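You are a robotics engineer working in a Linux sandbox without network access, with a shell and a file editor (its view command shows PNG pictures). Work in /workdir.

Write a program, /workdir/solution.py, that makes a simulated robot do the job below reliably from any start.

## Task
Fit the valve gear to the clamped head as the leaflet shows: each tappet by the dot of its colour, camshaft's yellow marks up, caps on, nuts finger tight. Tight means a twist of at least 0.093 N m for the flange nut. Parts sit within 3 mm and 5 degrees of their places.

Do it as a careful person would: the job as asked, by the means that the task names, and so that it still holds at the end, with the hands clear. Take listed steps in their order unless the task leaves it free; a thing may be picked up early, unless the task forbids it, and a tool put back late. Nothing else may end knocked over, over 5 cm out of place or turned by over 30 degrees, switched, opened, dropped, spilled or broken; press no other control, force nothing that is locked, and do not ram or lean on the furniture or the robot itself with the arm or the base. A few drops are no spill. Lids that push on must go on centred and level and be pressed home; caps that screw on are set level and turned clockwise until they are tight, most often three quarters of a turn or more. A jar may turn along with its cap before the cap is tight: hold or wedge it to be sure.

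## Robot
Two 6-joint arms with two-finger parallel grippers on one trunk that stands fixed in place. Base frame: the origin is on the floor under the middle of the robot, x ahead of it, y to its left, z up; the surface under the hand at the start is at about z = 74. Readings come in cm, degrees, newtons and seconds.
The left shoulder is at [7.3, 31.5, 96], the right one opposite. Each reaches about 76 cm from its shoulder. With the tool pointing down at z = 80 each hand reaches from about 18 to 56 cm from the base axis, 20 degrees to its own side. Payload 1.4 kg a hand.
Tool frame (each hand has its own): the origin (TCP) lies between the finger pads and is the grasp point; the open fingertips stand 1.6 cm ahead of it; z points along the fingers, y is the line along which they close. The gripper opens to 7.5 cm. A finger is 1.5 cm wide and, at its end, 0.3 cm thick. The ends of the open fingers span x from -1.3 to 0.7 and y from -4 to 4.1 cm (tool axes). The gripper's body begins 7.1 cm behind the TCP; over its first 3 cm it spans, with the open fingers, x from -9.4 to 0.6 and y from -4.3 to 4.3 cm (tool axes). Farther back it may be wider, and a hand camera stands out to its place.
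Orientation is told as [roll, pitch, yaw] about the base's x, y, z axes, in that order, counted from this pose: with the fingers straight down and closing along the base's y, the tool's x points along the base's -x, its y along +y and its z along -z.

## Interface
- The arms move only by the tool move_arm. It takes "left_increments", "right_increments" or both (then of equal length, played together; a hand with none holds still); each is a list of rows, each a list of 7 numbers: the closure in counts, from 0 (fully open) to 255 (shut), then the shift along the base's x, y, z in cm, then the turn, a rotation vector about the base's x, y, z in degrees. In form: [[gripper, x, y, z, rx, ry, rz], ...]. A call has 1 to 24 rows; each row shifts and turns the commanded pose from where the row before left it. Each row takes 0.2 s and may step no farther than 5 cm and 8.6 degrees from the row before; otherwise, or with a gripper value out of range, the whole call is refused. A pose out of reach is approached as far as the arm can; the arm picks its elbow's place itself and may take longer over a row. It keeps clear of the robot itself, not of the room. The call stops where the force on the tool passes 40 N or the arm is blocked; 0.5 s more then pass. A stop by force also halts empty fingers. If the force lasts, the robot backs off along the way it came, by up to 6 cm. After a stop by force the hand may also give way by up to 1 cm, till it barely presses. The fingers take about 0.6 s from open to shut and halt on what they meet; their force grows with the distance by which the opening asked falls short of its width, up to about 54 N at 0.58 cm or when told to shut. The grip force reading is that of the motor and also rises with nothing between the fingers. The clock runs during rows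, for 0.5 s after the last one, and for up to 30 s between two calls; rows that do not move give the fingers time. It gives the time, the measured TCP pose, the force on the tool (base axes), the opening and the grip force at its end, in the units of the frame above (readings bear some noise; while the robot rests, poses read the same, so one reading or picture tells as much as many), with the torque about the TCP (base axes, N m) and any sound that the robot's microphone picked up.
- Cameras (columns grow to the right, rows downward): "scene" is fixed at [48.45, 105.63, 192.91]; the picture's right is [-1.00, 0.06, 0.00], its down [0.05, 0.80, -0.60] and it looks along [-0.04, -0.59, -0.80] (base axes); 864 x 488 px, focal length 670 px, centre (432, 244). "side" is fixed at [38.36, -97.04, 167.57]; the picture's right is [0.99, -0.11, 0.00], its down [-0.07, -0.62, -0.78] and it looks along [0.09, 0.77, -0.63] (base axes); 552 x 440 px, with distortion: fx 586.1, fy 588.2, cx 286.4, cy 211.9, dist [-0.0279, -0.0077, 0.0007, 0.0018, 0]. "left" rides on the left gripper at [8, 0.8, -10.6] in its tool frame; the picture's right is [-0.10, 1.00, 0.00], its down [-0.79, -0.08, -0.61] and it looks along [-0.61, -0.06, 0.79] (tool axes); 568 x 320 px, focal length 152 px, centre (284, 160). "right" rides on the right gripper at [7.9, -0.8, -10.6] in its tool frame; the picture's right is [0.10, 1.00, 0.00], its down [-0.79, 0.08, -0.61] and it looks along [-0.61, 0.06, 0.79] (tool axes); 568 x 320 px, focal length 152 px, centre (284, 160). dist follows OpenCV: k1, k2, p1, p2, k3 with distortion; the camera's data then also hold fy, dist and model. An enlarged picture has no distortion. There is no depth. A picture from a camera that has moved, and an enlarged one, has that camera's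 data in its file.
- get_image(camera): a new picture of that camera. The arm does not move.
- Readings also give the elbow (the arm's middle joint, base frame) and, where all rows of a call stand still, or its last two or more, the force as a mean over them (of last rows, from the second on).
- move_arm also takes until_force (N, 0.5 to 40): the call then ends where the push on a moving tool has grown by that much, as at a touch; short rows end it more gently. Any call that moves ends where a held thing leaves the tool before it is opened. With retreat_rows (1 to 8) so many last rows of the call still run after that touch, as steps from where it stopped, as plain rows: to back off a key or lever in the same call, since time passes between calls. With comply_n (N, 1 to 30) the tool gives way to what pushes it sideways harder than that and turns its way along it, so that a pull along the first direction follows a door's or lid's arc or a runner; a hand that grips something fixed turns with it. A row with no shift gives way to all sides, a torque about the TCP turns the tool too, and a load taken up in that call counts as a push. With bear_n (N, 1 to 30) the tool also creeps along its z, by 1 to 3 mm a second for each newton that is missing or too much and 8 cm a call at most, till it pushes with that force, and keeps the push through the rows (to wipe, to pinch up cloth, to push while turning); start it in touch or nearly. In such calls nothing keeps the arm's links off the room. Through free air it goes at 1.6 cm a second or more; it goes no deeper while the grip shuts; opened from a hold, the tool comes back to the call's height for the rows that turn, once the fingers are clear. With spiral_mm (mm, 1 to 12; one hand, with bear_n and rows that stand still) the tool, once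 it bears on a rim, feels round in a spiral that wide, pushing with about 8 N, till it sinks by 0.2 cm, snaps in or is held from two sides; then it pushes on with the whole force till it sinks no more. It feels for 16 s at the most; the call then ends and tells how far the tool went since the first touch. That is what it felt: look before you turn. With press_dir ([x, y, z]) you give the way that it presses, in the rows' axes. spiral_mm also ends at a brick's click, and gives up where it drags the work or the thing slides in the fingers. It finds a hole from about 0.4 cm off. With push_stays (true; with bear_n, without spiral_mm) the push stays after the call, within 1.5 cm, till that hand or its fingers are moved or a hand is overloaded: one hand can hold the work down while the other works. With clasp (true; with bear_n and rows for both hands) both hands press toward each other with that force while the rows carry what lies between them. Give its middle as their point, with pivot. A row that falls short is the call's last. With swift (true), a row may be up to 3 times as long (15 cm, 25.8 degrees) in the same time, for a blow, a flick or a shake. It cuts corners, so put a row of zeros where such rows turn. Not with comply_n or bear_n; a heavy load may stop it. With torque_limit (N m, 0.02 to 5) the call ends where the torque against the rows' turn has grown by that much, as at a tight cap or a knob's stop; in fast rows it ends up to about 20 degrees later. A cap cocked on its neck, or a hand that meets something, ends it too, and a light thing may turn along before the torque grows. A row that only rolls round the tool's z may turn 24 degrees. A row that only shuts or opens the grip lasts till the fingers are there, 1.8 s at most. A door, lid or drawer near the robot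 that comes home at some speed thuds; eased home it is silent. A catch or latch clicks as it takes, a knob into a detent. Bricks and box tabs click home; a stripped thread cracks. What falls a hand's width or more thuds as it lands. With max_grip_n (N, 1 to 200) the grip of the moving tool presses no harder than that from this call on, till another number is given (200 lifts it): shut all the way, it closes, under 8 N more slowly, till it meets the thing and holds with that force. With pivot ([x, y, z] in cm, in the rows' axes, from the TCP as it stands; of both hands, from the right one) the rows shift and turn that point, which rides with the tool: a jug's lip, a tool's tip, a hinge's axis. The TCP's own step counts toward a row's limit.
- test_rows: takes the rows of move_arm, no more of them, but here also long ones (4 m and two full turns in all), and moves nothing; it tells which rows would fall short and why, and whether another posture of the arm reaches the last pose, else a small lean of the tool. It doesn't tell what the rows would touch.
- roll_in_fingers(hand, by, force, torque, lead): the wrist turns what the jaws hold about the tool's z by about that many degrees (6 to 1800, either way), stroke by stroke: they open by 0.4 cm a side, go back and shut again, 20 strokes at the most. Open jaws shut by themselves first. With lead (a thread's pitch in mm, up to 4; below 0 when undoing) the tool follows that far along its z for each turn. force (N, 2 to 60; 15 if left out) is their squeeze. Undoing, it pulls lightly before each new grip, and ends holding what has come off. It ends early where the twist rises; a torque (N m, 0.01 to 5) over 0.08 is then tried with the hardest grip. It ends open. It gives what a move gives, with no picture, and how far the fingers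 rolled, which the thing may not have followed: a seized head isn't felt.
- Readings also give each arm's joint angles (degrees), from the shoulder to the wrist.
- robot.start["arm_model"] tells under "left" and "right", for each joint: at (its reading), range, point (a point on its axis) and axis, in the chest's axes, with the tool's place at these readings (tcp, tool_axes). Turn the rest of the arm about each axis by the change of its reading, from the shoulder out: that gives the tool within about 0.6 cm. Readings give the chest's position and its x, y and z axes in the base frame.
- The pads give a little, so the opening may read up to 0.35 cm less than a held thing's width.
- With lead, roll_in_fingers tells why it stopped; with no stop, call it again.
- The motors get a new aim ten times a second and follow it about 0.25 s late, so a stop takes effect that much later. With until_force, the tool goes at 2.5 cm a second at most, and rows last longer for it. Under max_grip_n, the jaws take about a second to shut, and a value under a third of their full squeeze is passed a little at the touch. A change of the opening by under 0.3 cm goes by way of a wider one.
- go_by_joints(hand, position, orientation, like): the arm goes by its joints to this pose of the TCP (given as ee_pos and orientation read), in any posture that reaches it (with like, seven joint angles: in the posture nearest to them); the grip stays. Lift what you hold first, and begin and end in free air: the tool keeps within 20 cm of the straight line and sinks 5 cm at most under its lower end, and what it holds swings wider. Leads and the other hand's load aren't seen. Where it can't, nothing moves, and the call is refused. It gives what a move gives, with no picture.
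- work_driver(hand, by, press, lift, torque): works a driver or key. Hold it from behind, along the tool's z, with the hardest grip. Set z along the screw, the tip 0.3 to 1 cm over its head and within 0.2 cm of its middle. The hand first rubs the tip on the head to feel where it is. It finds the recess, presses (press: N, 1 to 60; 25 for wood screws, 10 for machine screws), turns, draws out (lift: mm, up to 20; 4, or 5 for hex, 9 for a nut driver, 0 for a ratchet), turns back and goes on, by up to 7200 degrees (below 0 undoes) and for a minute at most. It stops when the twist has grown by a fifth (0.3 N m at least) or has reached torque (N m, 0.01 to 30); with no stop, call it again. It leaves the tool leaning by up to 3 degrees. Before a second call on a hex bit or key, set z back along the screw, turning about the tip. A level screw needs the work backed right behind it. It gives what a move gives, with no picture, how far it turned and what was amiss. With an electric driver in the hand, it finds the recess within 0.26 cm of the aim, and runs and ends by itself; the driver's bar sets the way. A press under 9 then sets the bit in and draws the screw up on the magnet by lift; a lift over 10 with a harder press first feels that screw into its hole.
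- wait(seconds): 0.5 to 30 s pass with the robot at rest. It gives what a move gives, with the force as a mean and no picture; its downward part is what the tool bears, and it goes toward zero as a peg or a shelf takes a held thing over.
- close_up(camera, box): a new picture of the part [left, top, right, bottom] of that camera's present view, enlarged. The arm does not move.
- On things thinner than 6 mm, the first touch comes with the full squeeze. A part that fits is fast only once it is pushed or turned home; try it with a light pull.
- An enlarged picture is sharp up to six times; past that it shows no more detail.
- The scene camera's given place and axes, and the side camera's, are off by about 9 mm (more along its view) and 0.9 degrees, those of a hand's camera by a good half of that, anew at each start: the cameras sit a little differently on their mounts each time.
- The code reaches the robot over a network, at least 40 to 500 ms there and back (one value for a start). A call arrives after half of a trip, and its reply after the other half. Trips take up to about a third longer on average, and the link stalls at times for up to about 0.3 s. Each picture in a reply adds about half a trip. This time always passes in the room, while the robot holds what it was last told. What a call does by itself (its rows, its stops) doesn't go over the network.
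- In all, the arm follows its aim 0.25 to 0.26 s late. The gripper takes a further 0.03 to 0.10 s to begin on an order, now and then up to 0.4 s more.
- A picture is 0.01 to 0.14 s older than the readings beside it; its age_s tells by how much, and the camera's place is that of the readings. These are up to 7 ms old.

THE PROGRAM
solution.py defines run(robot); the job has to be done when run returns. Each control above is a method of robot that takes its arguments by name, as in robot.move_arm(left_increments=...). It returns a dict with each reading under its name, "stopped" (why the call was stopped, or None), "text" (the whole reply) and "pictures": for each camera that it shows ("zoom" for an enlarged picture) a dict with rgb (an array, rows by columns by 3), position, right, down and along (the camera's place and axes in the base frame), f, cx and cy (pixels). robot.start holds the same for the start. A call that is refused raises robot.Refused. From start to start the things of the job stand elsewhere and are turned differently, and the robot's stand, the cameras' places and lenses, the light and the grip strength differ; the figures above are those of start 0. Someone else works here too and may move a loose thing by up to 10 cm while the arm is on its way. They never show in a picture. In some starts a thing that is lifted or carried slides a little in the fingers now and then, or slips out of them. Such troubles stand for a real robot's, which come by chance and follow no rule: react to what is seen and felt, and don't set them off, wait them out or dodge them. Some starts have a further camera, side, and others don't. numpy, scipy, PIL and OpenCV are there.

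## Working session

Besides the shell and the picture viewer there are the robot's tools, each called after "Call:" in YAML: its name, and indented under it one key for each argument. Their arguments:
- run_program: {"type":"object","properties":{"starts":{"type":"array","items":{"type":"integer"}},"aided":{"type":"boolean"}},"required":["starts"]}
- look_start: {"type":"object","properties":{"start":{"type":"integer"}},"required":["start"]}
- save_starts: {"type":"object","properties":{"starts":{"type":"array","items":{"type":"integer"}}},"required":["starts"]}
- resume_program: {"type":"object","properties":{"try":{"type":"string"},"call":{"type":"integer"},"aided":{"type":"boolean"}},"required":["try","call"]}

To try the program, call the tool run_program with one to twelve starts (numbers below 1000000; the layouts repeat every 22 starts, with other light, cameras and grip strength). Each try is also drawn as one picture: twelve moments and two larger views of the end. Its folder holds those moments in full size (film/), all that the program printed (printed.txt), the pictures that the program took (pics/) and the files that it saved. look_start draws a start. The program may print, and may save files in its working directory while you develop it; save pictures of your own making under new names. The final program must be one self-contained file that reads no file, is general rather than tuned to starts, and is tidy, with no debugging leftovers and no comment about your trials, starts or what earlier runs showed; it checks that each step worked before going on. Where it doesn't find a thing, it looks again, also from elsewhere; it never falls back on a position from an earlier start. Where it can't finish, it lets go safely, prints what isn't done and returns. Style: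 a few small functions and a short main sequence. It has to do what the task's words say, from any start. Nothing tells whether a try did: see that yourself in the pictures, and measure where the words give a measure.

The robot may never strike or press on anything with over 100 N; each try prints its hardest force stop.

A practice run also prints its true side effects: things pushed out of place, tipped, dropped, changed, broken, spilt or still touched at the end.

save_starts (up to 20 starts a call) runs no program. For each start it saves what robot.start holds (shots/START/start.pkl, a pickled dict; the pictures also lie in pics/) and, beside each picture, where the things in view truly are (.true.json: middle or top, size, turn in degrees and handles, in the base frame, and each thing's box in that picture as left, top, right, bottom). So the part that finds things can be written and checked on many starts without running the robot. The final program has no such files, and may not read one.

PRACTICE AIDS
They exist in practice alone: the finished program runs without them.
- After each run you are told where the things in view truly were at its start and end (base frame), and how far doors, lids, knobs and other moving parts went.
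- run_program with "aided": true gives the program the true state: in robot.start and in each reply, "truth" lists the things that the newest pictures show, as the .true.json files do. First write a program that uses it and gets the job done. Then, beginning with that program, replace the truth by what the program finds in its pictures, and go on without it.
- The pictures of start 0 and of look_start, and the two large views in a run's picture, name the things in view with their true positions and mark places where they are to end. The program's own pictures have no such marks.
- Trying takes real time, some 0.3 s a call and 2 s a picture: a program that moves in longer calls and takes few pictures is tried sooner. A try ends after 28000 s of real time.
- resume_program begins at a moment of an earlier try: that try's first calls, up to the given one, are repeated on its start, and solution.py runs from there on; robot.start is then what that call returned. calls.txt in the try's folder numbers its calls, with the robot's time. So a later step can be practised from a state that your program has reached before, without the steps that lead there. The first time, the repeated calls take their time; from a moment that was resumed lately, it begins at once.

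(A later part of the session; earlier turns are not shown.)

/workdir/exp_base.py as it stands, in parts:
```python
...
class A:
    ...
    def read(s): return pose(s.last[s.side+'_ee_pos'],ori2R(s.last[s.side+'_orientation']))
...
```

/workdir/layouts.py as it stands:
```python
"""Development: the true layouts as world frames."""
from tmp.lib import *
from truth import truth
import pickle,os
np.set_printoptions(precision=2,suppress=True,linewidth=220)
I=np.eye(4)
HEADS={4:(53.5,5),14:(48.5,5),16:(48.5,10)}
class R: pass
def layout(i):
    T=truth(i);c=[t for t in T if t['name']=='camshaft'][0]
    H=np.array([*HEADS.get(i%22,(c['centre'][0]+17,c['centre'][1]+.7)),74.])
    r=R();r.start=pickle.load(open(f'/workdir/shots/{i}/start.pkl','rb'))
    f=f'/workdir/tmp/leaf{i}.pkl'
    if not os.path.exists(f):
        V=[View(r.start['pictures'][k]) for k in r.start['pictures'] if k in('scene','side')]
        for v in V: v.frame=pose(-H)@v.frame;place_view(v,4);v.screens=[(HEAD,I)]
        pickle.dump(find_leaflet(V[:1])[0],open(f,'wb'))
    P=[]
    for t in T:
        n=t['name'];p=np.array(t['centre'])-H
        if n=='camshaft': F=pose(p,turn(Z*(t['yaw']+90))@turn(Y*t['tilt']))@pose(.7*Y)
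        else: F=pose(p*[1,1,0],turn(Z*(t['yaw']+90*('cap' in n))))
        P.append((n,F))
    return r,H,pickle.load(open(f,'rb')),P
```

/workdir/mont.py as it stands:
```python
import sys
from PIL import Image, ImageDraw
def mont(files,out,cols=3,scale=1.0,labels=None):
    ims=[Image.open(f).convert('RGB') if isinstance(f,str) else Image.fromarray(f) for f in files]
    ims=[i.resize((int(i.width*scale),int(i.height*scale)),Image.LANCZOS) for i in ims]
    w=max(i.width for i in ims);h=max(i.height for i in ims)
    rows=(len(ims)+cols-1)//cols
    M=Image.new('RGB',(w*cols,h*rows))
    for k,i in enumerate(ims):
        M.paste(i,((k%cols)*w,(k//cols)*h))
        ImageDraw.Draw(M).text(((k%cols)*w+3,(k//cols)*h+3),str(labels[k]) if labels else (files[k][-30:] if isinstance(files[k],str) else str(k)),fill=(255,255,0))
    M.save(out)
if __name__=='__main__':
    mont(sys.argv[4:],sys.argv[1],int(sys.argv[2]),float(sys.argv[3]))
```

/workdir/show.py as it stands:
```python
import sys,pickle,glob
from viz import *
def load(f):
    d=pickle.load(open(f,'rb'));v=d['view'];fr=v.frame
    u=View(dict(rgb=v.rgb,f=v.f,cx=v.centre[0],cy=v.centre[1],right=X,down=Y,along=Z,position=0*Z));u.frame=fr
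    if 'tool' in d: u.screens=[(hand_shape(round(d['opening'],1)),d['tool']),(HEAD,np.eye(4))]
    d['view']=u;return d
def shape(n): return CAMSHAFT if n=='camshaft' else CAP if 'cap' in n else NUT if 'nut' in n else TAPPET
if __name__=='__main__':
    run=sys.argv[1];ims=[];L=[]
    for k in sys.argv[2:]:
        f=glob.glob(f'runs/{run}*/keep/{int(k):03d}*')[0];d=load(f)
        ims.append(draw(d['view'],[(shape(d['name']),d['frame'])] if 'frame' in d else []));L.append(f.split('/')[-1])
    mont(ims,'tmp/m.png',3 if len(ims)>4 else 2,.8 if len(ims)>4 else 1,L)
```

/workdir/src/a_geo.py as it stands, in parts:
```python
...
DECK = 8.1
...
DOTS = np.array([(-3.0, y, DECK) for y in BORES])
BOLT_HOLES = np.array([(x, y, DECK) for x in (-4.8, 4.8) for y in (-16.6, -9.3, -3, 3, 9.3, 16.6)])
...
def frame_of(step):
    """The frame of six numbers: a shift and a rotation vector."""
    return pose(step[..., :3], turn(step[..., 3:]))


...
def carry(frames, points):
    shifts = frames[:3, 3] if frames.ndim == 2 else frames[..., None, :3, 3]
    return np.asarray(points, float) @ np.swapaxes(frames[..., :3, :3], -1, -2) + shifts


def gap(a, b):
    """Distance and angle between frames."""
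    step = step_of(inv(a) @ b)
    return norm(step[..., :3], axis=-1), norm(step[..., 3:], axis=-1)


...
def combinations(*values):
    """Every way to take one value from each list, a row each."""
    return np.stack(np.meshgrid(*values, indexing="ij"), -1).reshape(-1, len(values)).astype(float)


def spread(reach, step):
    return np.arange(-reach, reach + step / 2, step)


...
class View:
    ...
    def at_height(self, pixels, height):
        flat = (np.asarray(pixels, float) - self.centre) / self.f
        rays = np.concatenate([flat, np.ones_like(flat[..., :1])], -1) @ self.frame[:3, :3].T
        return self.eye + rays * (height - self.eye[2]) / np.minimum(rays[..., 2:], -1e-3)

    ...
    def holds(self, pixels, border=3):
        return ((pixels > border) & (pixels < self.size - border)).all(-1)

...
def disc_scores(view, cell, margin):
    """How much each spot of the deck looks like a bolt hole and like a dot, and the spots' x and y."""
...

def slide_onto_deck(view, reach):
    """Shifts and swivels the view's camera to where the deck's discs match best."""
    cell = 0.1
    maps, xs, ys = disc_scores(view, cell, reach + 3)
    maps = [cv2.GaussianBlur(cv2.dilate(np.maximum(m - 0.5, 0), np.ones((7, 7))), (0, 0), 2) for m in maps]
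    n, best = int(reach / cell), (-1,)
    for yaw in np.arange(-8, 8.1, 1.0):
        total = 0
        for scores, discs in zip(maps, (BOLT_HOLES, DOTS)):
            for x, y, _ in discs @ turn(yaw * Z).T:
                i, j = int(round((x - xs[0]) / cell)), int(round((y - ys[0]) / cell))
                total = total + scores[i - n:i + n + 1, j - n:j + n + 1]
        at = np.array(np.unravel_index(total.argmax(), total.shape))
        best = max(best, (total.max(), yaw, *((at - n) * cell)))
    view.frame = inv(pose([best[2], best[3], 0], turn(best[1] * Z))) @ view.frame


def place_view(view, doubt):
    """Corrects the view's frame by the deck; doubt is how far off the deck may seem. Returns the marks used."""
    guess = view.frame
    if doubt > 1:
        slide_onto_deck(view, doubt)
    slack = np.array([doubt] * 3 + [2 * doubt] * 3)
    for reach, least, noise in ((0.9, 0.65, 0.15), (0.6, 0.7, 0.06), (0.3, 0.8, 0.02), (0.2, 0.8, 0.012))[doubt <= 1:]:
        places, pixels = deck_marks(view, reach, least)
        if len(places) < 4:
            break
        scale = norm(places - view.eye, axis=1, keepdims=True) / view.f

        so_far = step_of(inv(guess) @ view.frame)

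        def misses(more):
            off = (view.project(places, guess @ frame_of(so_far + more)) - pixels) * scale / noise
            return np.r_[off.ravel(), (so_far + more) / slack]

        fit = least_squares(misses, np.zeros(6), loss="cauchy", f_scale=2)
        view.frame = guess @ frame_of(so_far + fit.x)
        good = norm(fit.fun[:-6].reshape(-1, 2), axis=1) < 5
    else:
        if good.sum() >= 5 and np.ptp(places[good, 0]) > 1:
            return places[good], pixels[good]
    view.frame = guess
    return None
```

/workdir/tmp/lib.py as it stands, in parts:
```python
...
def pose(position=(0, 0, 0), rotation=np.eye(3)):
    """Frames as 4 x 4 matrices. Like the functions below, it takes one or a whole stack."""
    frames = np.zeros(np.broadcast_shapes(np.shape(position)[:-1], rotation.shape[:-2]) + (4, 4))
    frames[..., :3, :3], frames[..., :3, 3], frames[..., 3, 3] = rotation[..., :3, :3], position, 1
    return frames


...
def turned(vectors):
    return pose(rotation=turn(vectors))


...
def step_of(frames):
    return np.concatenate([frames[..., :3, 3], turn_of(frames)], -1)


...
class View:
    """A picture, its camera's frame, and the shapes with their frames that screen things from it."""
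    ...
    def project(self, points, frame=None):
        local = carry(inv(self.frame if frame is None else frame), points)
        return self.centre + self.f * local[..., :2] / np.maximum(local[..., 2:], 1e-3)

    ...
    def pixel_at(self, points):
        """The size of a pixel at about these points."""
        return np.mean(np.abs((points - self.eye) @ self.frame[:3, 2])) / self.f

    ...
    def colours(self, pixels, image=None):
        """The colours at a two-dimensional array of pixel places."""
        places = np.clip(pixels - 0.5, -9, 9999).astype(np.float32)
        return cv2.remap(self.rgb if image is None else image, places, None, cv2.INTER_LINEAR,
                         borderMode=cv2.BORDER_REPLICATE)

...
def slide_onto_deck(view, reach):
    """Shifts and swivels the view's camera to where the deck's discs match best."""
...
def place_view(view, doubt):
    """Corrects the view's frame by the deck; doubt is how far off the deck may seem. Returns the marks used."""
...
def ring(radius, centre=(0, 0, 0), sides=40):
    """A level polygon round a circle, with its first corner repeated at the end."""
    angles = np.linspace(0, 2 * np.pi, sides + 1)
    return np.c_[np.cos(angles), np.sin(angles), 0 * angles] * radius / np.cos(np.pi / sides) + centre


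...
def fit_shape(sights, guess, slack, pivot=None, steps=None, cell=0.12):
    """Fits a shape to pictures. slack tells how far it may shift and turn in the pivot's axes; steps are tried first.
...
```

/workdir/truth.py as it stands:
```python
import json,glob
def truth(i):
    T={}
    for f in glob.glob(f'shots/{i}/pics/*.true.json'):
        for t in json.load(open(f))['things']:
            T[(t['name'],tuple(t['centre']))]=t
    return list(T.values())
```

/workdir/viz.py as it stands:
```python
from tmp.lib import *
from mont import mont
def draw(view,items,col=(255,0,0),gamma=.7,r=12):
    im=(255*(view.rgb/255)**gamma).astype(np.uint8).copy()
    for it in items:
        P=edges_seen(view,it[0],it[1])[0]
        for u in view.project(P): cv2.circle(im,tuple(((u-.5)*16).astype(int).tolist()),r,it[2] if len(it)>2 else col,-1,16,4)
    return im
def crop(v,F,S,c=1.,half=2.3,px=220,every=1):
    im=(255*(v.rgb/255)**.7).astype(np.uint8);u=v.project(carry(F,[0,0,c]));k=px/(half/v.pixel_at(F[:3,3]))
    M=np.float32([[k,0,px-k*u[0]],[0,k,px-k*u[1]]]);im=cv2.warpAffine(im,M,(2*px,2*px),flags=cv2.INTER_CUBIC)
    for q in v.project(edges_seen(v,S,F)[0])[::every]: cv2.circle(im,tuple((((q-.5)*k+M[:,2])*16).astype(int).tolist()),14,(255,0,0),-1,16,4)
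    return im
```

View /workdir/tmp/m.png

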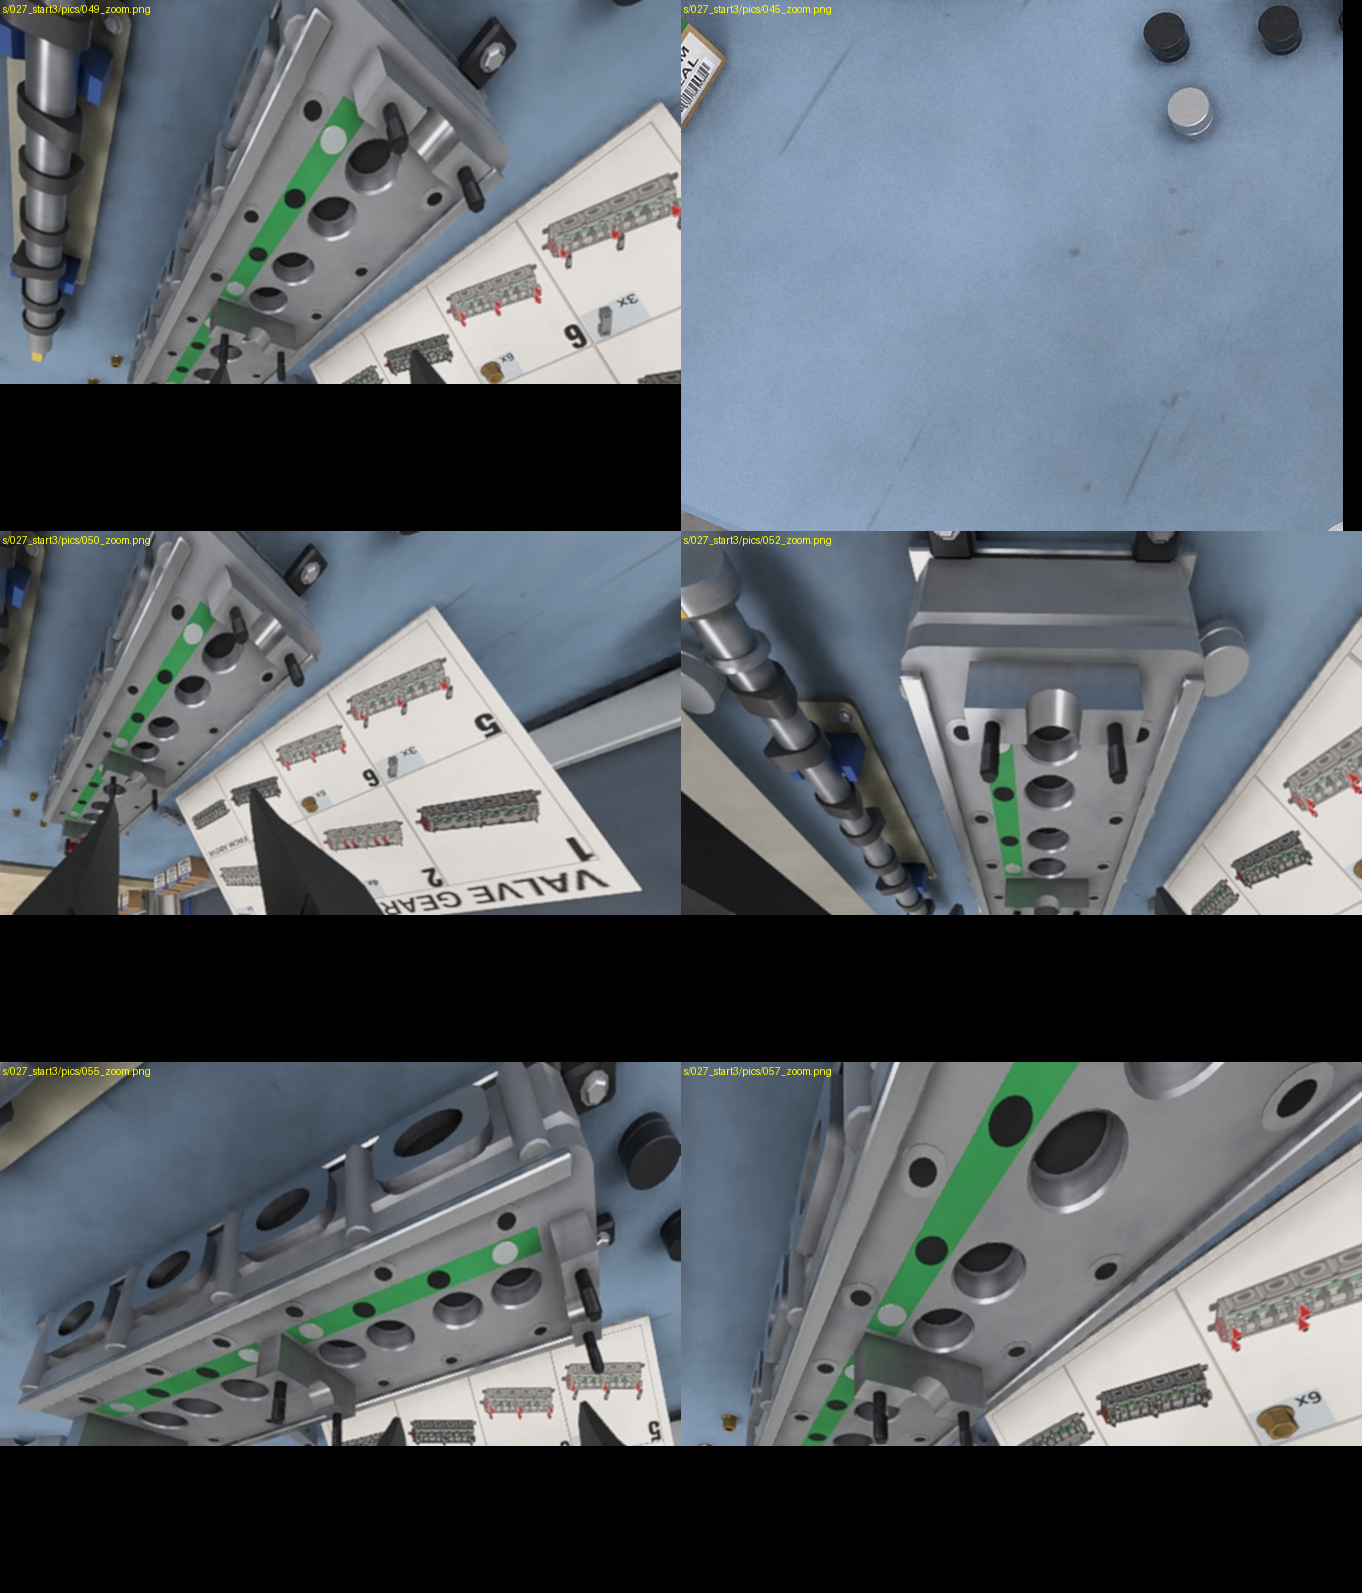

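View /workdir/tmp/m2.png

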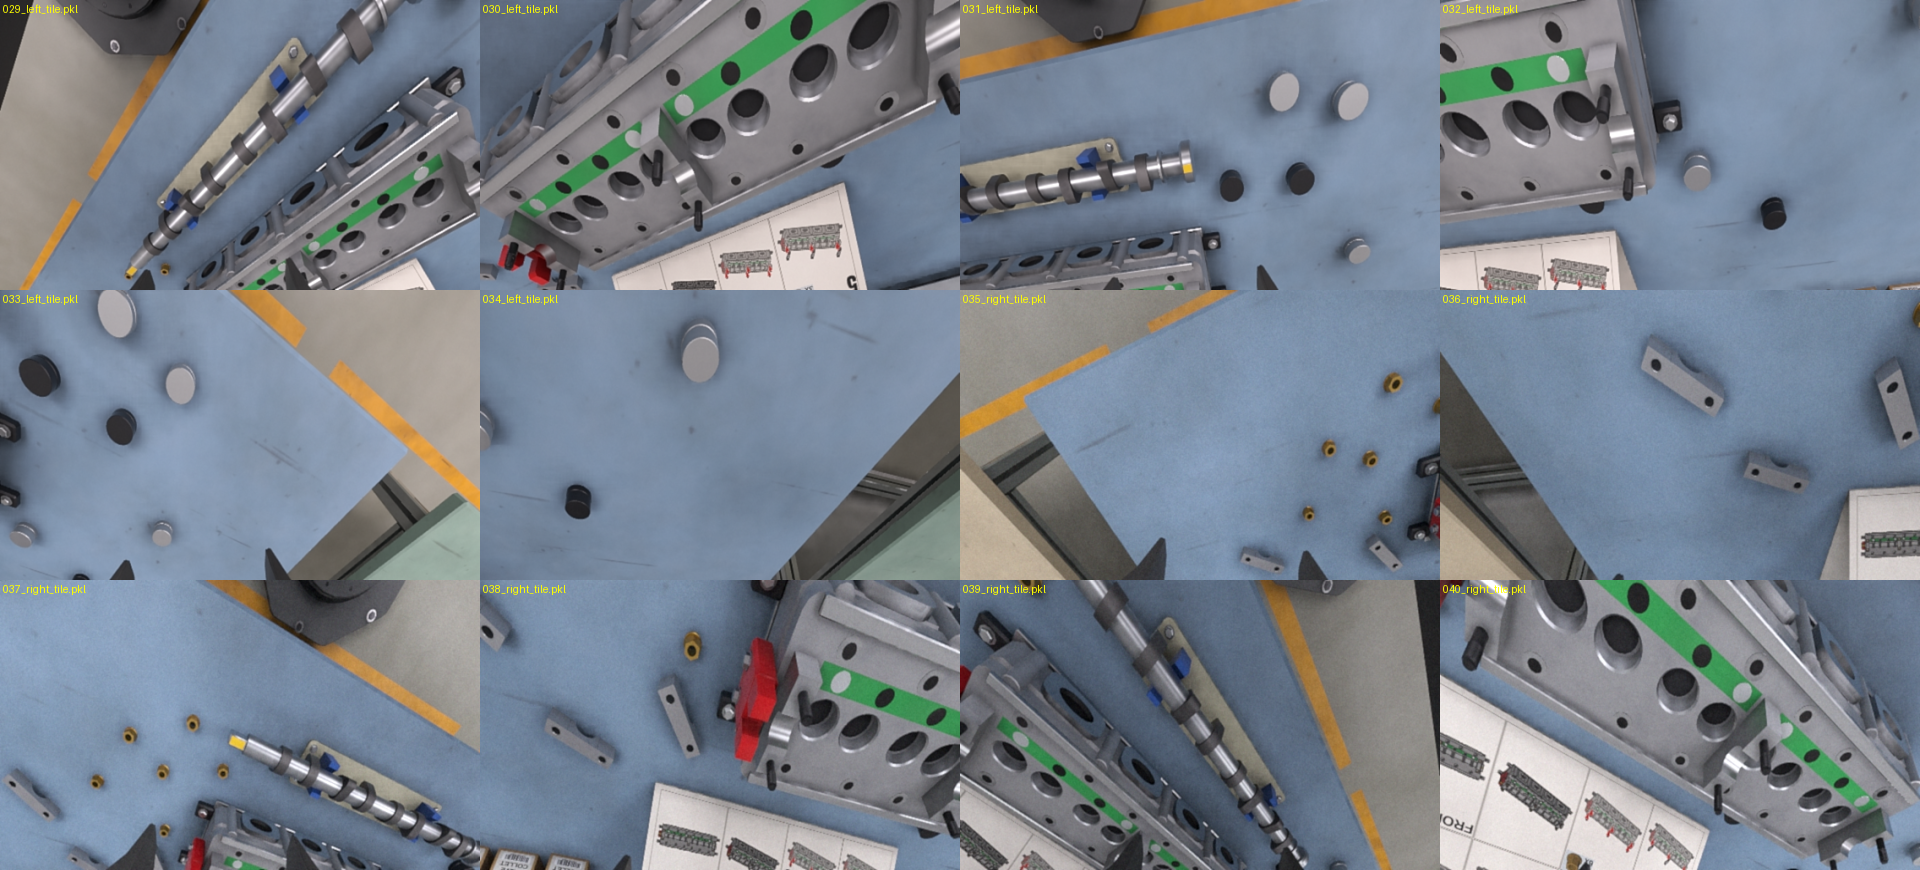

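```bash
cd /workdir && cat runs/027_start3/pics/049_zoom.json && cat > tmp/dk.py <<'E'
import sys; sys.path.insert(0,'/workdir')
from tmp.lib import *
from mont import mont
import json
from PIL import Image
np.set_printoptions(precision=2,suppress=True,linewidth=220)
def pic(f):
    d=json.load(open(f+'.json'));d['rgb']=np.array(Image.open(f+'.png').convert('RGB'));return d
if __name__=='__main__':
  H=np.array([44.36,-26.61,74]);ims=[]
  for k in (49,52,55,57):
    v=View(pic(f'/workdir/runs/027_start3/pics/0{k}_zoom'));v.frame=pose(-H)@v.frame;g=v.frame
    im=v.rgb.astype(np.uint8).copy()
    M=np.vstack([DOTS,BOLT_HOLES])
    for u in v.project(M): cv2.circle(im,tuple(u.astype(int).tolist()),3,(255,0,0),-1)
    slide_onto_deck(v,6)
    for u in v.project(M): cv2.circle(im,tuple(u.astype(int).tolist()),3,(255,255,0),-1)
    v.frame=g;r=place_view(v,6);print(k,r and len(r[0]),step_of(inv(g)@v.frame));ims.append(im)
  mont(ims,'/workdir/tmp/m.png',2,1)
E
python3 tmp/dk.py
```

```text
{"position": [31.85, -2.49, 104.22], "right": [0.8335, 0.5513, 0.0372], "down": [0.1787, -0.3325, 0.926], "along": [0.5228, -0.7652, -0.3757], "f": 308.3, "cx": 255.5, "cy": 324.9, "age_s": 0.047}49 None [-0.  0.  0.  0.  0. -0.]
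52 None [ 0.  0.  0.  0. -0.  0.]
55 None [-0.  0.  0.  0.  0. -0.]
57 None [ 0.  0.  0. -0. -0.  0.]
```

View /workdir/tmp/m.png

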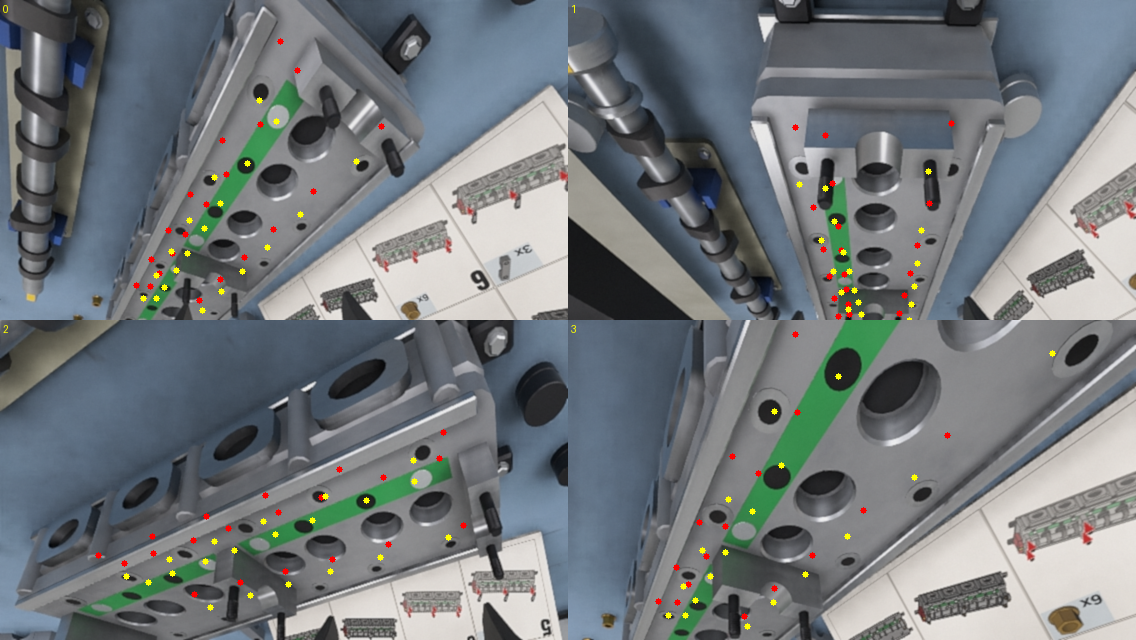

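```bash
cd /workdir && python3 - <<'E'
import re
s=open('src/a_geo.py').read()
a=s.index('def slide_onto_deck');b=s.index('def place_view')
s=s[:a]+'''def slide_onto_deck(view, reach):
    """Shifts and turns the view's camera to where the deck's discs match best."""
    maps, xs, ys = disc_scores(view, 0.1, reach + 5)
    maps = [cv2.GaussianBlur(cv2.dilate(np.maximum(m - 0.5, 0), np.ones((7, 7))), (0, 0), 2)[::2, ::2].copy() for m in maps]
    cell, n = 0.2, int(reach / 0.2)
    steps = combinations([0], [0], spread(3, 1.5), spread(6, 3), spread(6, 3), spread(8, 2))
    moves = pose(DECK * Z) @ frame_of(steps) @ pose(-DECK * Z)
    totals = np.zeros((len(moves), 2 * n + 1, 2 * n + 1), np.float32)
    for scores, discs in zip(maps, (BOLT_HOLES, DOTS)):
        seen = view.at_height(view.project(carry(moves, discs)), DECK)[..., :2]
        corners = np.clip(np.round((seen - (xs[0], ys[0])) / cell) - n, 0, np.array(scores.shape) - 2 * n - 1)
        for total, places in zip(totals, corners.astype(int)):
            for i, j in places:
                total += scores[i:i + 2 * n + 1, j:j + 2 * n + 1]
    best, i, j = np.unravel_index(totals.argmax(), totals.shape)
    view.frame = inv(pose([(i - n) * cell, (j - n) * cell, 0]) @ moves[best]) @ view.frame


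'''+s[b:]
open('src/a_geo.py','w').write(s)
E
python3 -c "import dev;dev.load()" && python3 tmp/dk.py && cat > tmp/dk2.py <<'E'
import sys; sys.path.insert(0,'/workdir')
from tmp.dk import *
import glob,pickle,time,re
rng=np.random.default_rng(0)
for d in sorted(glob.glob('/workdir/runs/027_*')):
    H=pickle.load(open(d+'/keep/leaflet.pkl','rb'))[1];out=''
    t=time.time();n=0
    for f in sorted(glob.glob(d+'/pics/*zoom.json')):
        k=int(f.split('/')[-1][:3])
        if not 36<k<72: continue
        p=pic(f[:-5])
        if p['position'][2]>120: continue
        v=View(p);v.frame=g=pose(-H)@v.frame
        if v.holds(v.project(np.vstack([DOTS,BOLT_HOLES]))).sum()<7: continue
        r=place_view(v,6);n+=1
        out+=f' {k}:{len(r[0]) if r else "--"}'
        if r:
            T=v.frame;c=''
            for _ in range(2):
                v.frame=T@frame_of(rng.normal(size=6)*[1,1,1,2.5,2.5,2.5]);n+=1
                r=place_view(v,6);c+='-' if not r else 'o' if gap(v.frame,T)[0]<.5 else 'X'
            out+=c
    print(d[-7:],out,'%.2f'%((time.time()-t)/n))
E
python3 tmp/dk2.py
```

```text
49 11 [ 0.97 -0.15  0.45  5.98 -0.07  0.66]
52 7 [ 0.92 -0.6  -0.15  4.44 -1.48 -3.04]
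55 13 [ 0.13 -0.3   1.26  4.34  0.9   4.38]
57 11 [ 0.97 -0.77  0.33  6.19 -0.49  0.83]
_start0  48:18oo 49:15oo 51:14oo 54:13oo 56:16oo 57:13oo 60:10oo 64:15oo 65:12oo 67:10oo 70:13oo 0.28
start10  49:16oo 50:14oo 52:15oo 55:14oo 57:12oo 58:14oo 62:14oo 64:13oo 66:15oo 69:13oo 71:10oo 0.28
start14  49:15oo 50:12oo 52:11oo 55:14oo 57:14oo 58:12oo 61:11oo 65:15oo 66:12oo 68:11oo 71:12oo 0.28
start16  52:17oo 53:14oo 55:14oo 58:11oo 60:16oo 61:15oo 64:11oo 69:15oo 70:14oo 0.28
start18  48:15oo 49:13oo 51:10oo 54:11oo 56:12oo 57:10oo 62:19oo 64:15oo 66:15oo 69:12oo 71:15oo 0.26
_start3  49:11oo 50:12oo 52:7oo 55:13oo 57:11oo 58:9oo 64:15oo 65:14oo 67:15oo 70:10oo 0.28
_start4  51:16oo 52:13oo 54:14oo 57:14oo 59:13oo 60:15oo 63:10oo 68:13oo 69:11oo 71:11oo 0.28
_start7  48:16oo 49:14oo 51:13oo 54:14oo 56:12oo 57:15oo 60:11oo 64:13oo 65:12oo 67:11oo 70:14oo 0.26
```

```bash
cd /workdir && cat > tmp/det.py <<'E'
import sys; sys.path.insert(0,'/workdir')
from layouts import *
from show import load
from mont import mont
import glob,time
def outline(view, things, swell=0.0):
    """Which pixels show any of these shapes with their frames, grown by swell."""
    mask = np.zeros(view.rgb.shape[:2], np.uint8)
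    for shape, frame in things:
        for corners, _ in shape.pieces:
            corners = carry(frame, corners)
            hull = cv2.convexHull(np.clip(view.project(corners), -9999, 9999).astype(np.int32))
            cv2.fillConvexPoly(mask, hull, 1)
            if swell:
                cv2.polylines(mask, [hull], True, 1, int(min(2 * swell / view.pixel_at(corners), 60)) + 1)
    return mask > 0
def off_bench(view):
    """Which pixels don't have the bench's blue, and the bench's colour."""
    smooth = cv2.GaussianBlur(view.rgb, (0, 0), 1.2)
    blueness = (smooth[..., 2] - smooth[..., 0]) / (smooth[..., 2] + smooth[..., 0] + 30)
    blue = blueness >= min(max(0.06, 0.7*np.percentile(blueness, 85)), blueness.max())
    return blueness < 0.6 * np.median(blueness[blue]), np.median(smooth[blue], axis=0)
def spot(view,known):
    other,bench=off_bench(view)
    covered=outline(view,known+view.screens,0.5)
    loose=cv2.morphologyEx((other&~covered).astype(np.uint8),cv2.MORPH_OPEN,np.ones((3,3)))
    n,labels,stats,cent=cv2.connectedComponentsWithStats(loose)
    out=[]
    for k in range(1,n):
        p=view.at_height(cent[k],1.0);area=stats[k,4]*view.pixel_at(p)**2
        if not .8<area<80 or abs(p[0])>35 or abs(p[1])>70: continue
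        best=None
        for name,shape,h,yaws,reach,least in (('tappet',TAPPET,2.6,[0],1.5,3),('cap',CAP,2,np.arange(0,180,7.5),1.5,4),('nut',NUT,1.34,[0,20,40],.6,.8)):
            if area<least or name=='nut' and area>12: continue
            g=pose(view.at_height(cent[k],h/2)*[1,1,0])
            cell=reach/6
            if name=='cap':
                q=view.at_height(np.argwhere(labels==k)[:,::-1],h)[:,:2];ax=np.linalg.eigh(np.cov(q.T))[1][:,1]
                g=g@turned(np.degrees(np.arctan2(ax[1],ax[0]))*Z);yaws=spread(24,6)
            F,m=fit_shape([(view,shape)],g,[1,1,0,0,0,10*(name!='tappet')],steps=combinations(spread(reach,cell),spread(reach,cell),[0],[0],[0],yaws),cell=cell)
            ins=outline(view,[(shape,F)]);rim=outline(view,[(shape,F)],.7)&~outline(view,[(shape,F)],.25)
            if not ins.any(): continue
            fill=other[ins].mean();free=(~other[rim]).mean();vis=(ins&~covered).sum()/ins.sum()
            top=np.median(view.colours(view.project(carry(F,ring(.55,h*Z,12)))[None])[0],0)/bench
            out.append((k,name,F,m,fill,free,vis,top,area))
    return out,loose
if __name__=='__main__':
  R=[]
  for d in sorted(glob.glob('/workdir/runs/027_*')):
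    st=int(d.split('start')[1]);r,H,_,P=layout(st);L=pickle.load(open(d+'/keep/leaflet.pkl','rb'))[0]
    known=[(HEAD,I),(REST,pose(-17*X)),(LEAFLET,L)]+[(CAMSHAFT,F) for n,F in P if n=='camshaft']
    t=time.process_time();ims=[]
    for f in sorted(glob.glob(d+'/keep/*tile*')):
        v=load(f)['view'];out,loose=spot(v,known)
        im=v.rgb.astype(np.uint8).copy();im[loose>0,1]=255;ims.append(cv2.resize(im,(400,240),interpolation=cv2.INTER_AREA))
        for k,name,F,m,fill,free,vis,top,area in out:
            dist,tn,G=min((norm((G-F)[:2,3]),n,G) for n,G in P if n!='camshaft')
            R.append(dict(st=st,f=f,k=k,name=name,F=F,m=m,fill=fill,free=free,vis=vis,top=top,area=area,dist=dist,tn=tn,G=G))
    print(st,len(ims),time.process_time()-t)
    mont(ims,f'/workdir/tmp/det{st}.png',5,1)
  pickle.dump(R,open('/workdir/tmp/det.pkl','wb'))
E
python3 tmp/det.py && cat > tmp/det2.py <<'E'
import pickle,numpy as np
np.set_printoptions(precision=2,suppress=True,linewidth=220)
R=pickle.load(open('/workdir/tmp/det.pkl','rb'))
q=lambda a:np.percentile(a,[0,5,25,50,75,95,100],axis=0).T
for tn,n in(('black tappet','tappet'),('silver tappet','tappet'),('camshaft cap','cap'),('flange nut','nut')):
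    G=[r for r in R if r['name']==n and r['tn']==tn and r['dist']<1.3];print(tn,len(G))
    for k in('dist','m','fill','free','vis','area'): print('  ',k,q([r[k] for r in G]))
    print('   top',*q([r['top'] for r in G]))
for n in('tappet','cap','nut'):
    B=[r for r in R if r['name']==n and not(n in r['tn'] and r['dist']<1.3)];print('bad',n,len(B))
    B=[r for r in B if not(n=='nut' and r['top'][0]>2*r['top'][2] and r['m']>.7)]
    for r in sorted(B,key=lambda r:-r['m']*r['fill']*r['free'])[:9]: print('  ',r['st'],r['f'][-18:],r['F'][:2,3],'m %.2f fill %.2f free %.2f vis %.2f'%(r['m'],r['fill'],r['free'],r['vis']),r['top'],'%.1f'%r['area'],r['tn'],'%.1f'%r['dist'])
E
python3 tmp/det2.py
```

```text
0 32 6.897924496
10 32 8.022659913000002
14 32 7.00768223
16 32 8.925650526999998
18 31 7.655424111000002
3 31 8.804093832999996
4 32 7.938556807000005
7 32 7.362937924999997
black tappet 204
   dist [0.   0.01 0.05 0.08 0.29 0.61 1.28]
   m [0.65 0.7  0.75 0.78 0.81 0.86 0.96]
   fill [0.32 0.42 0.55 0.62 0.68 0.87 0.95]
   free [0.43 0.89 1.   1.   1.   1.   1.  ]
   vis [0.33 0.88 1.   1.   1.   1.   1.  ]
   area [ 3.09  3.87  5.37  6.82  7.71  9.45 11.18]
   top [0.28 0.31 0.36 0.39 0.47 0.72 0.83] [0.24 0.26 0.31 0.33 0.4  0.61 0.7 ] [0.22 0.24 0.28 0.3  0.37 0.56 0.65]
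silver tappet 197
   dist [0.   0.01 0.03 0.07 0.29 0.64 1.11]
   m [0.53 0.64 0.69 0.72 0.75 0.8  0.93]
   fill [0.41 0.49 0.65 0.76 0.85 0.96 1.  ]
   free [0.51 0.65 1.   1.   1.   1.   1.  ]
   vis [0.31 0.56 1.   1.   1.   1.   1.  ]
   area [ 3.16  4.46  6.59  8.21  9.72 12.06 15.19]
   top [0.91 1.1  1.23 1.33 1.5  1.8  2.05] [0.78 0.93 1.04 1.14 1.28 1.55 1.77] [0.69 0.83 0.92 1.   1.13 1.38 1.56]
camshaft cap 177
   dist [0.01 0.02 0.04 0.09 0.29 0.63 1.15]
   m [0.42 0.67 0.74 0.77 0.8  0.87 0.91]
   fill [0.44 0.55 0.67 0.76 0.85 0.93 0.98]
   free [0.   0.93 1.   1.   1.   1.   1.  ]
   vis [0.   0.84 1.   1.   1.   1.   1.  ]
   area [ 4.04  7.52 13.06 14.76 17.54 21.72 25.46]
   top [0.92 1.03 1.14 1.24 1.39 1.55 1.66] [0.78 0.87 0.96 1.05 1.2  1.34 1.43] [0.7  0.77 0.85 0.92 1.07 1.19 1.27]
flange nut 230
   dist [0.   0.03 0.06 0.08 0.22 0.51 0.96]
   m [0.7  0.77 0.81 0.86 0.89 0.92 0.98]
   fill [0.99 1.   1.   1.   1.   1.   1.  ]
   free [0.35 0.89 1.   1.   1.   1.   1.  ]
   vis [0.21 0.61 1.   1.   1.   1.   1.  ]
   area [0.93 1.96 3.33 3.57 3.92 4.67 5.28]
   top [0.53 0.95 1.18 1.31 1.65 2.22 2.7 ] [0.37 0.67 0.86 0.92 1.17 1.8  2.03] [0.16 0.31 0.43 0.51 0.65 1.09 1.25]
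bad tappet 611
   3 /030_left_tile.pkl [-21.69  32.57] m 0.83 fill 0.94 free 1.00 vis 1.00 [1.33 1.13 1.  ] 11.3 silver tappet 2.4
   3 /031_left_tile.pkl [-7.1 23.1] m 0.61 fill 0.84 free 0.99 vis 0.65 [0.42 0.35 0.32] 7.9 black tappet 1.7
   3 /030_left_tile.pkl [-15.29  30.89] m 0.78 fill 0.65 free 1.00 vis 1.00 [0.37 0.32 0.29] 8.0 black tappet 2.4
   3 /031_left_tile.pkl [ 4.56 33.22] m 0.61 fill 0.81 free 1.00 vis 1.00 [1.33 1.13 0.99] 11.3 silver tappet 1.6
   3 /028_left_tile.pkl [-0.92 22.68] m 0.65 fill 0.74 free 1.00 vis 0.87 [0.53 0.45 0.41] 7.4 black tappet 3.2
   0 035_right_tile.pkl [  2.59 -43.25] m 0.56 fill 0.83 free 1.00 vis 1.00 [1.13 0.98 0.86] 5.6 camshaft cap 1.7
   3 /028_left_tile.pkl [-24.67  11.16] m 0.59 fill 0.74 free 0.99 vis 1.00 [2.1  1.77 1.56] 12.5 silver tappet 3.7
   3 /033_left_tile.pkl [ 1.79 26.06] m 0.72 fill 0.60 free 1.00 vis 0.90 [0.29 0.24 0.23] 7.6 black tappet 1.9
   14 /024_side_tile.pkl [-30.67  45.07] m 0.51 fill 1.00 free 0.85 vis 1.00 [0.82 0.68 0.54] 3.1 black tappet 17.3
bad cap 577
   4 008_scene_tile.pkl [ 21.01 -19.99] m 0.68 fill 1.00 free 1.00 vis 0.99 [0.73 0.61 0.5 ] 4.1 camshaft cap 14.3
   14 035_right_tile.pkl [ 13.03 -19.97] m 0.68 fill 1.00 free 0.97 vis 0.68 [0.97 0.82 0.69] 13.3 camshaft cap 14.0
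   18 003_scene_tile.pkl [ 18.73 -22.  ] m 0.82 fill 0.92 free 0.86 vis 0.98 [0.44 0.37 0.34] 7.7 camshaft cap 10.1
   14 008_scene_tile.pkl [ 25.72 -21.4 ] m 0.58 fill 1.00 free 0.98 vis 1.00 [1.3  1.08 0.91] 12.3 camshaft cap 11.6
   3 034_right_tile.pkl [ -9.31 -70.8 ] m 0.65 fill 0.96 free 0.73 vis 0.50 [0.73 0.61 0.48] 4.9 camshaft cap 26.3
   16 /024_side_tile.pkl [ 9.14 70.57] m 0.54 fill 0.97 free 0.72 vis 1.00 [0.72 0.59 0.47] 37.8 silver tappet 31.5
   18 034_right_tile.pkl [ -6.54 -70.08] m 0.60 fill 0.96 free 0.62 vis 0.46 [0.66 0.54 0.42] 6.0 camshaft cap 24.3
   10 /029_left_tile.pkl [25.87 13.17] m 0.56 fill 1.00 free 0.51 vis 0.29 [2.14 1.76 1.48] 4.5 silver tappet 20.4
   14 007_scene_tile.pkl [ 9.97 33.38] m 0.39 fill 0.70 free 1.00 vis 1.00 [0.42 0.36 0.33] 4.5 black tappet 0.6
bad nut 729
   7 009_scene_tile.pkl [ -3.06 -38.73] m 0.95 fill 1.00 free 1.00 vis 1.00 [2.24 1.92 1.15] 3.5 flange nut 10.1
   7 004_scene_tile.pkl [ -3.06 -38.74] m 0.94 fill 1.00 free 1.00 vis 1.00 [2.15 1.85 1.11] 3.4 flange nut 10.1
   7 008_scene_tile.pkl [ -3.06 -38.74] m 0.93 fill 1.00 free 1.00 vis 1.00 [2.14 1.82 1.1 ] 3.4 flange nut 10.1
   7 003_scene_tile.pkl [ -3.06 -38.73] m 0.93 fill 1.00 free 1.00 vis 1.00 [2.07 1.78 1.11] 3.6 flange nut 10.1
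   14 003_scene_tile.pkl [ -0.79 -37.12] m 0.92 fill 1.00 free 1.00 vis 1.00 [2.11 1.87 1.18] 3.9 camshaft cap 6.8
   7 003_scene_tile.pkl [-11.12 -35.09] m 0.92 fill 1.00 free 1.00 vis 1.00 [2.06 1.75 1.06] 3.6 flange nut 5.9
   14 009_scene_tile.pkl [ -0.78 -37.12] m 0.92 fill 1.00 free 1.00 vis 1.00 [2.34 2.08 1.25] 3.8 camshaft cap 6.8
   7 009_scene_tile.pkl [-11.12 -35.09] m 0.91 fill 1.00 free 1.00 vis 1.00 [2.23 1.87 1.11] 3.6 flange nut 5.9
   14 004_scene_tile.pkl [ -0.78 -37.11] m 0.90 fill 1.00 free 1.00 vis 1.00 [2.2  1.95 1.16] 3.6 camshaft cap 6.7
```

View /workdir/tmp/det14.png

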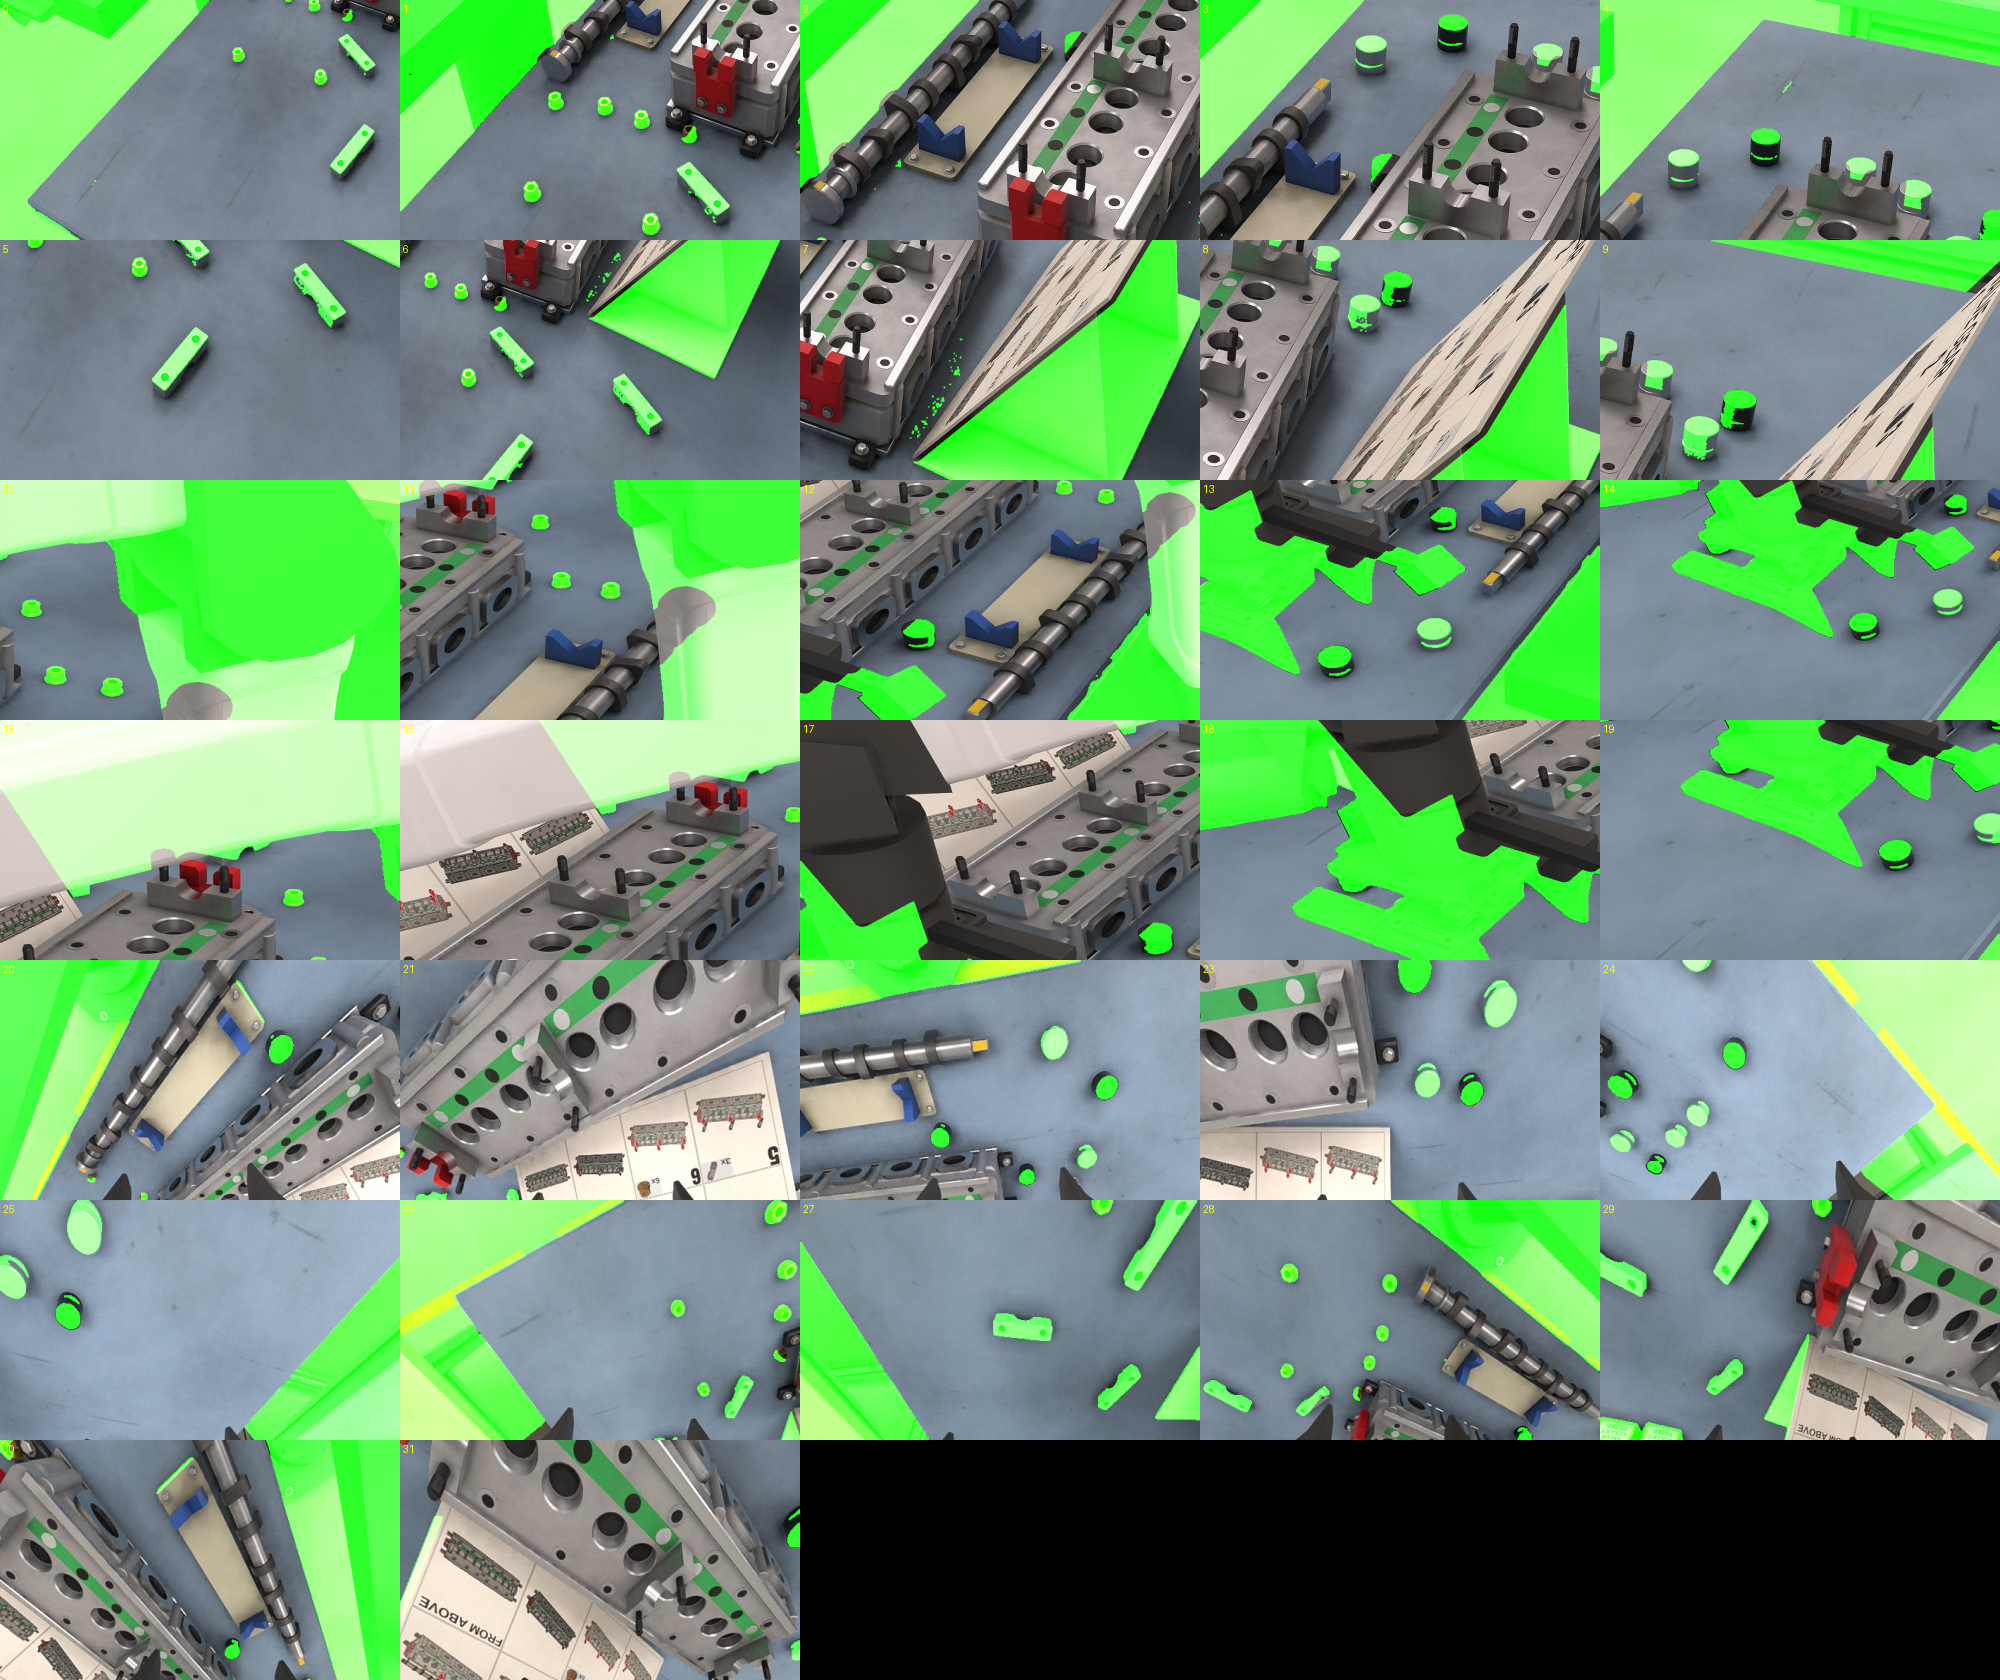

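```bash
cd /workdir && cat > tmp/lf.py <<'E'
import sys; sys.path.insert(0,'/workdir')
from layouts import *
from show import load
from mont import mont
import glob
ims=[]
for st,tag in((14,'scene_leaf'),(4,'scene_leaf'),(16,'scene_leaf'),(7,'scene_leaf')):
    d=f'/workdir/runs/027_start{st}';L=pickle.load(open(d+'/keep/leaflet.pkl','rb'))[0]
    v=load(glob.glob(d+f'/keep/*{tag}*')[0])['view'];im=v.rgb.astype(np.uint8).copy()
    for x in range(0,26,5):
        for y in (-20.7,-10,0,10,20.7):
            u=v.project(carry(L,[x,y,0]));cv2.circle(im,tuple(u.astype(int).tolist()),2,(255,0,0),-1);cv2.putText(im,str(x),tuple(u.astype(int).tolist()),0,.35,(255,255,0))
    ims.append(im)
for st,k in((14,5),(16,5)):
    d=f'/workdir/runs/027_start{st}';v=load(sorted(glob.glob(d+'/keep/*scene_tile*'))[2])['view'];im=v.rgb.astype(np.uint8).copy()
    for c,_ in REST.pieces:
        for u in v.project(c-17*X): cv2.circle(im,tuple(u.astype(int).tolist()),2,(255,0,0),-1)
    ims.append(im)
mont(ims,'/workdir/tmp/m.png',2,1)
E
python3 tmp/lf.py
```

```text
(no output)
```

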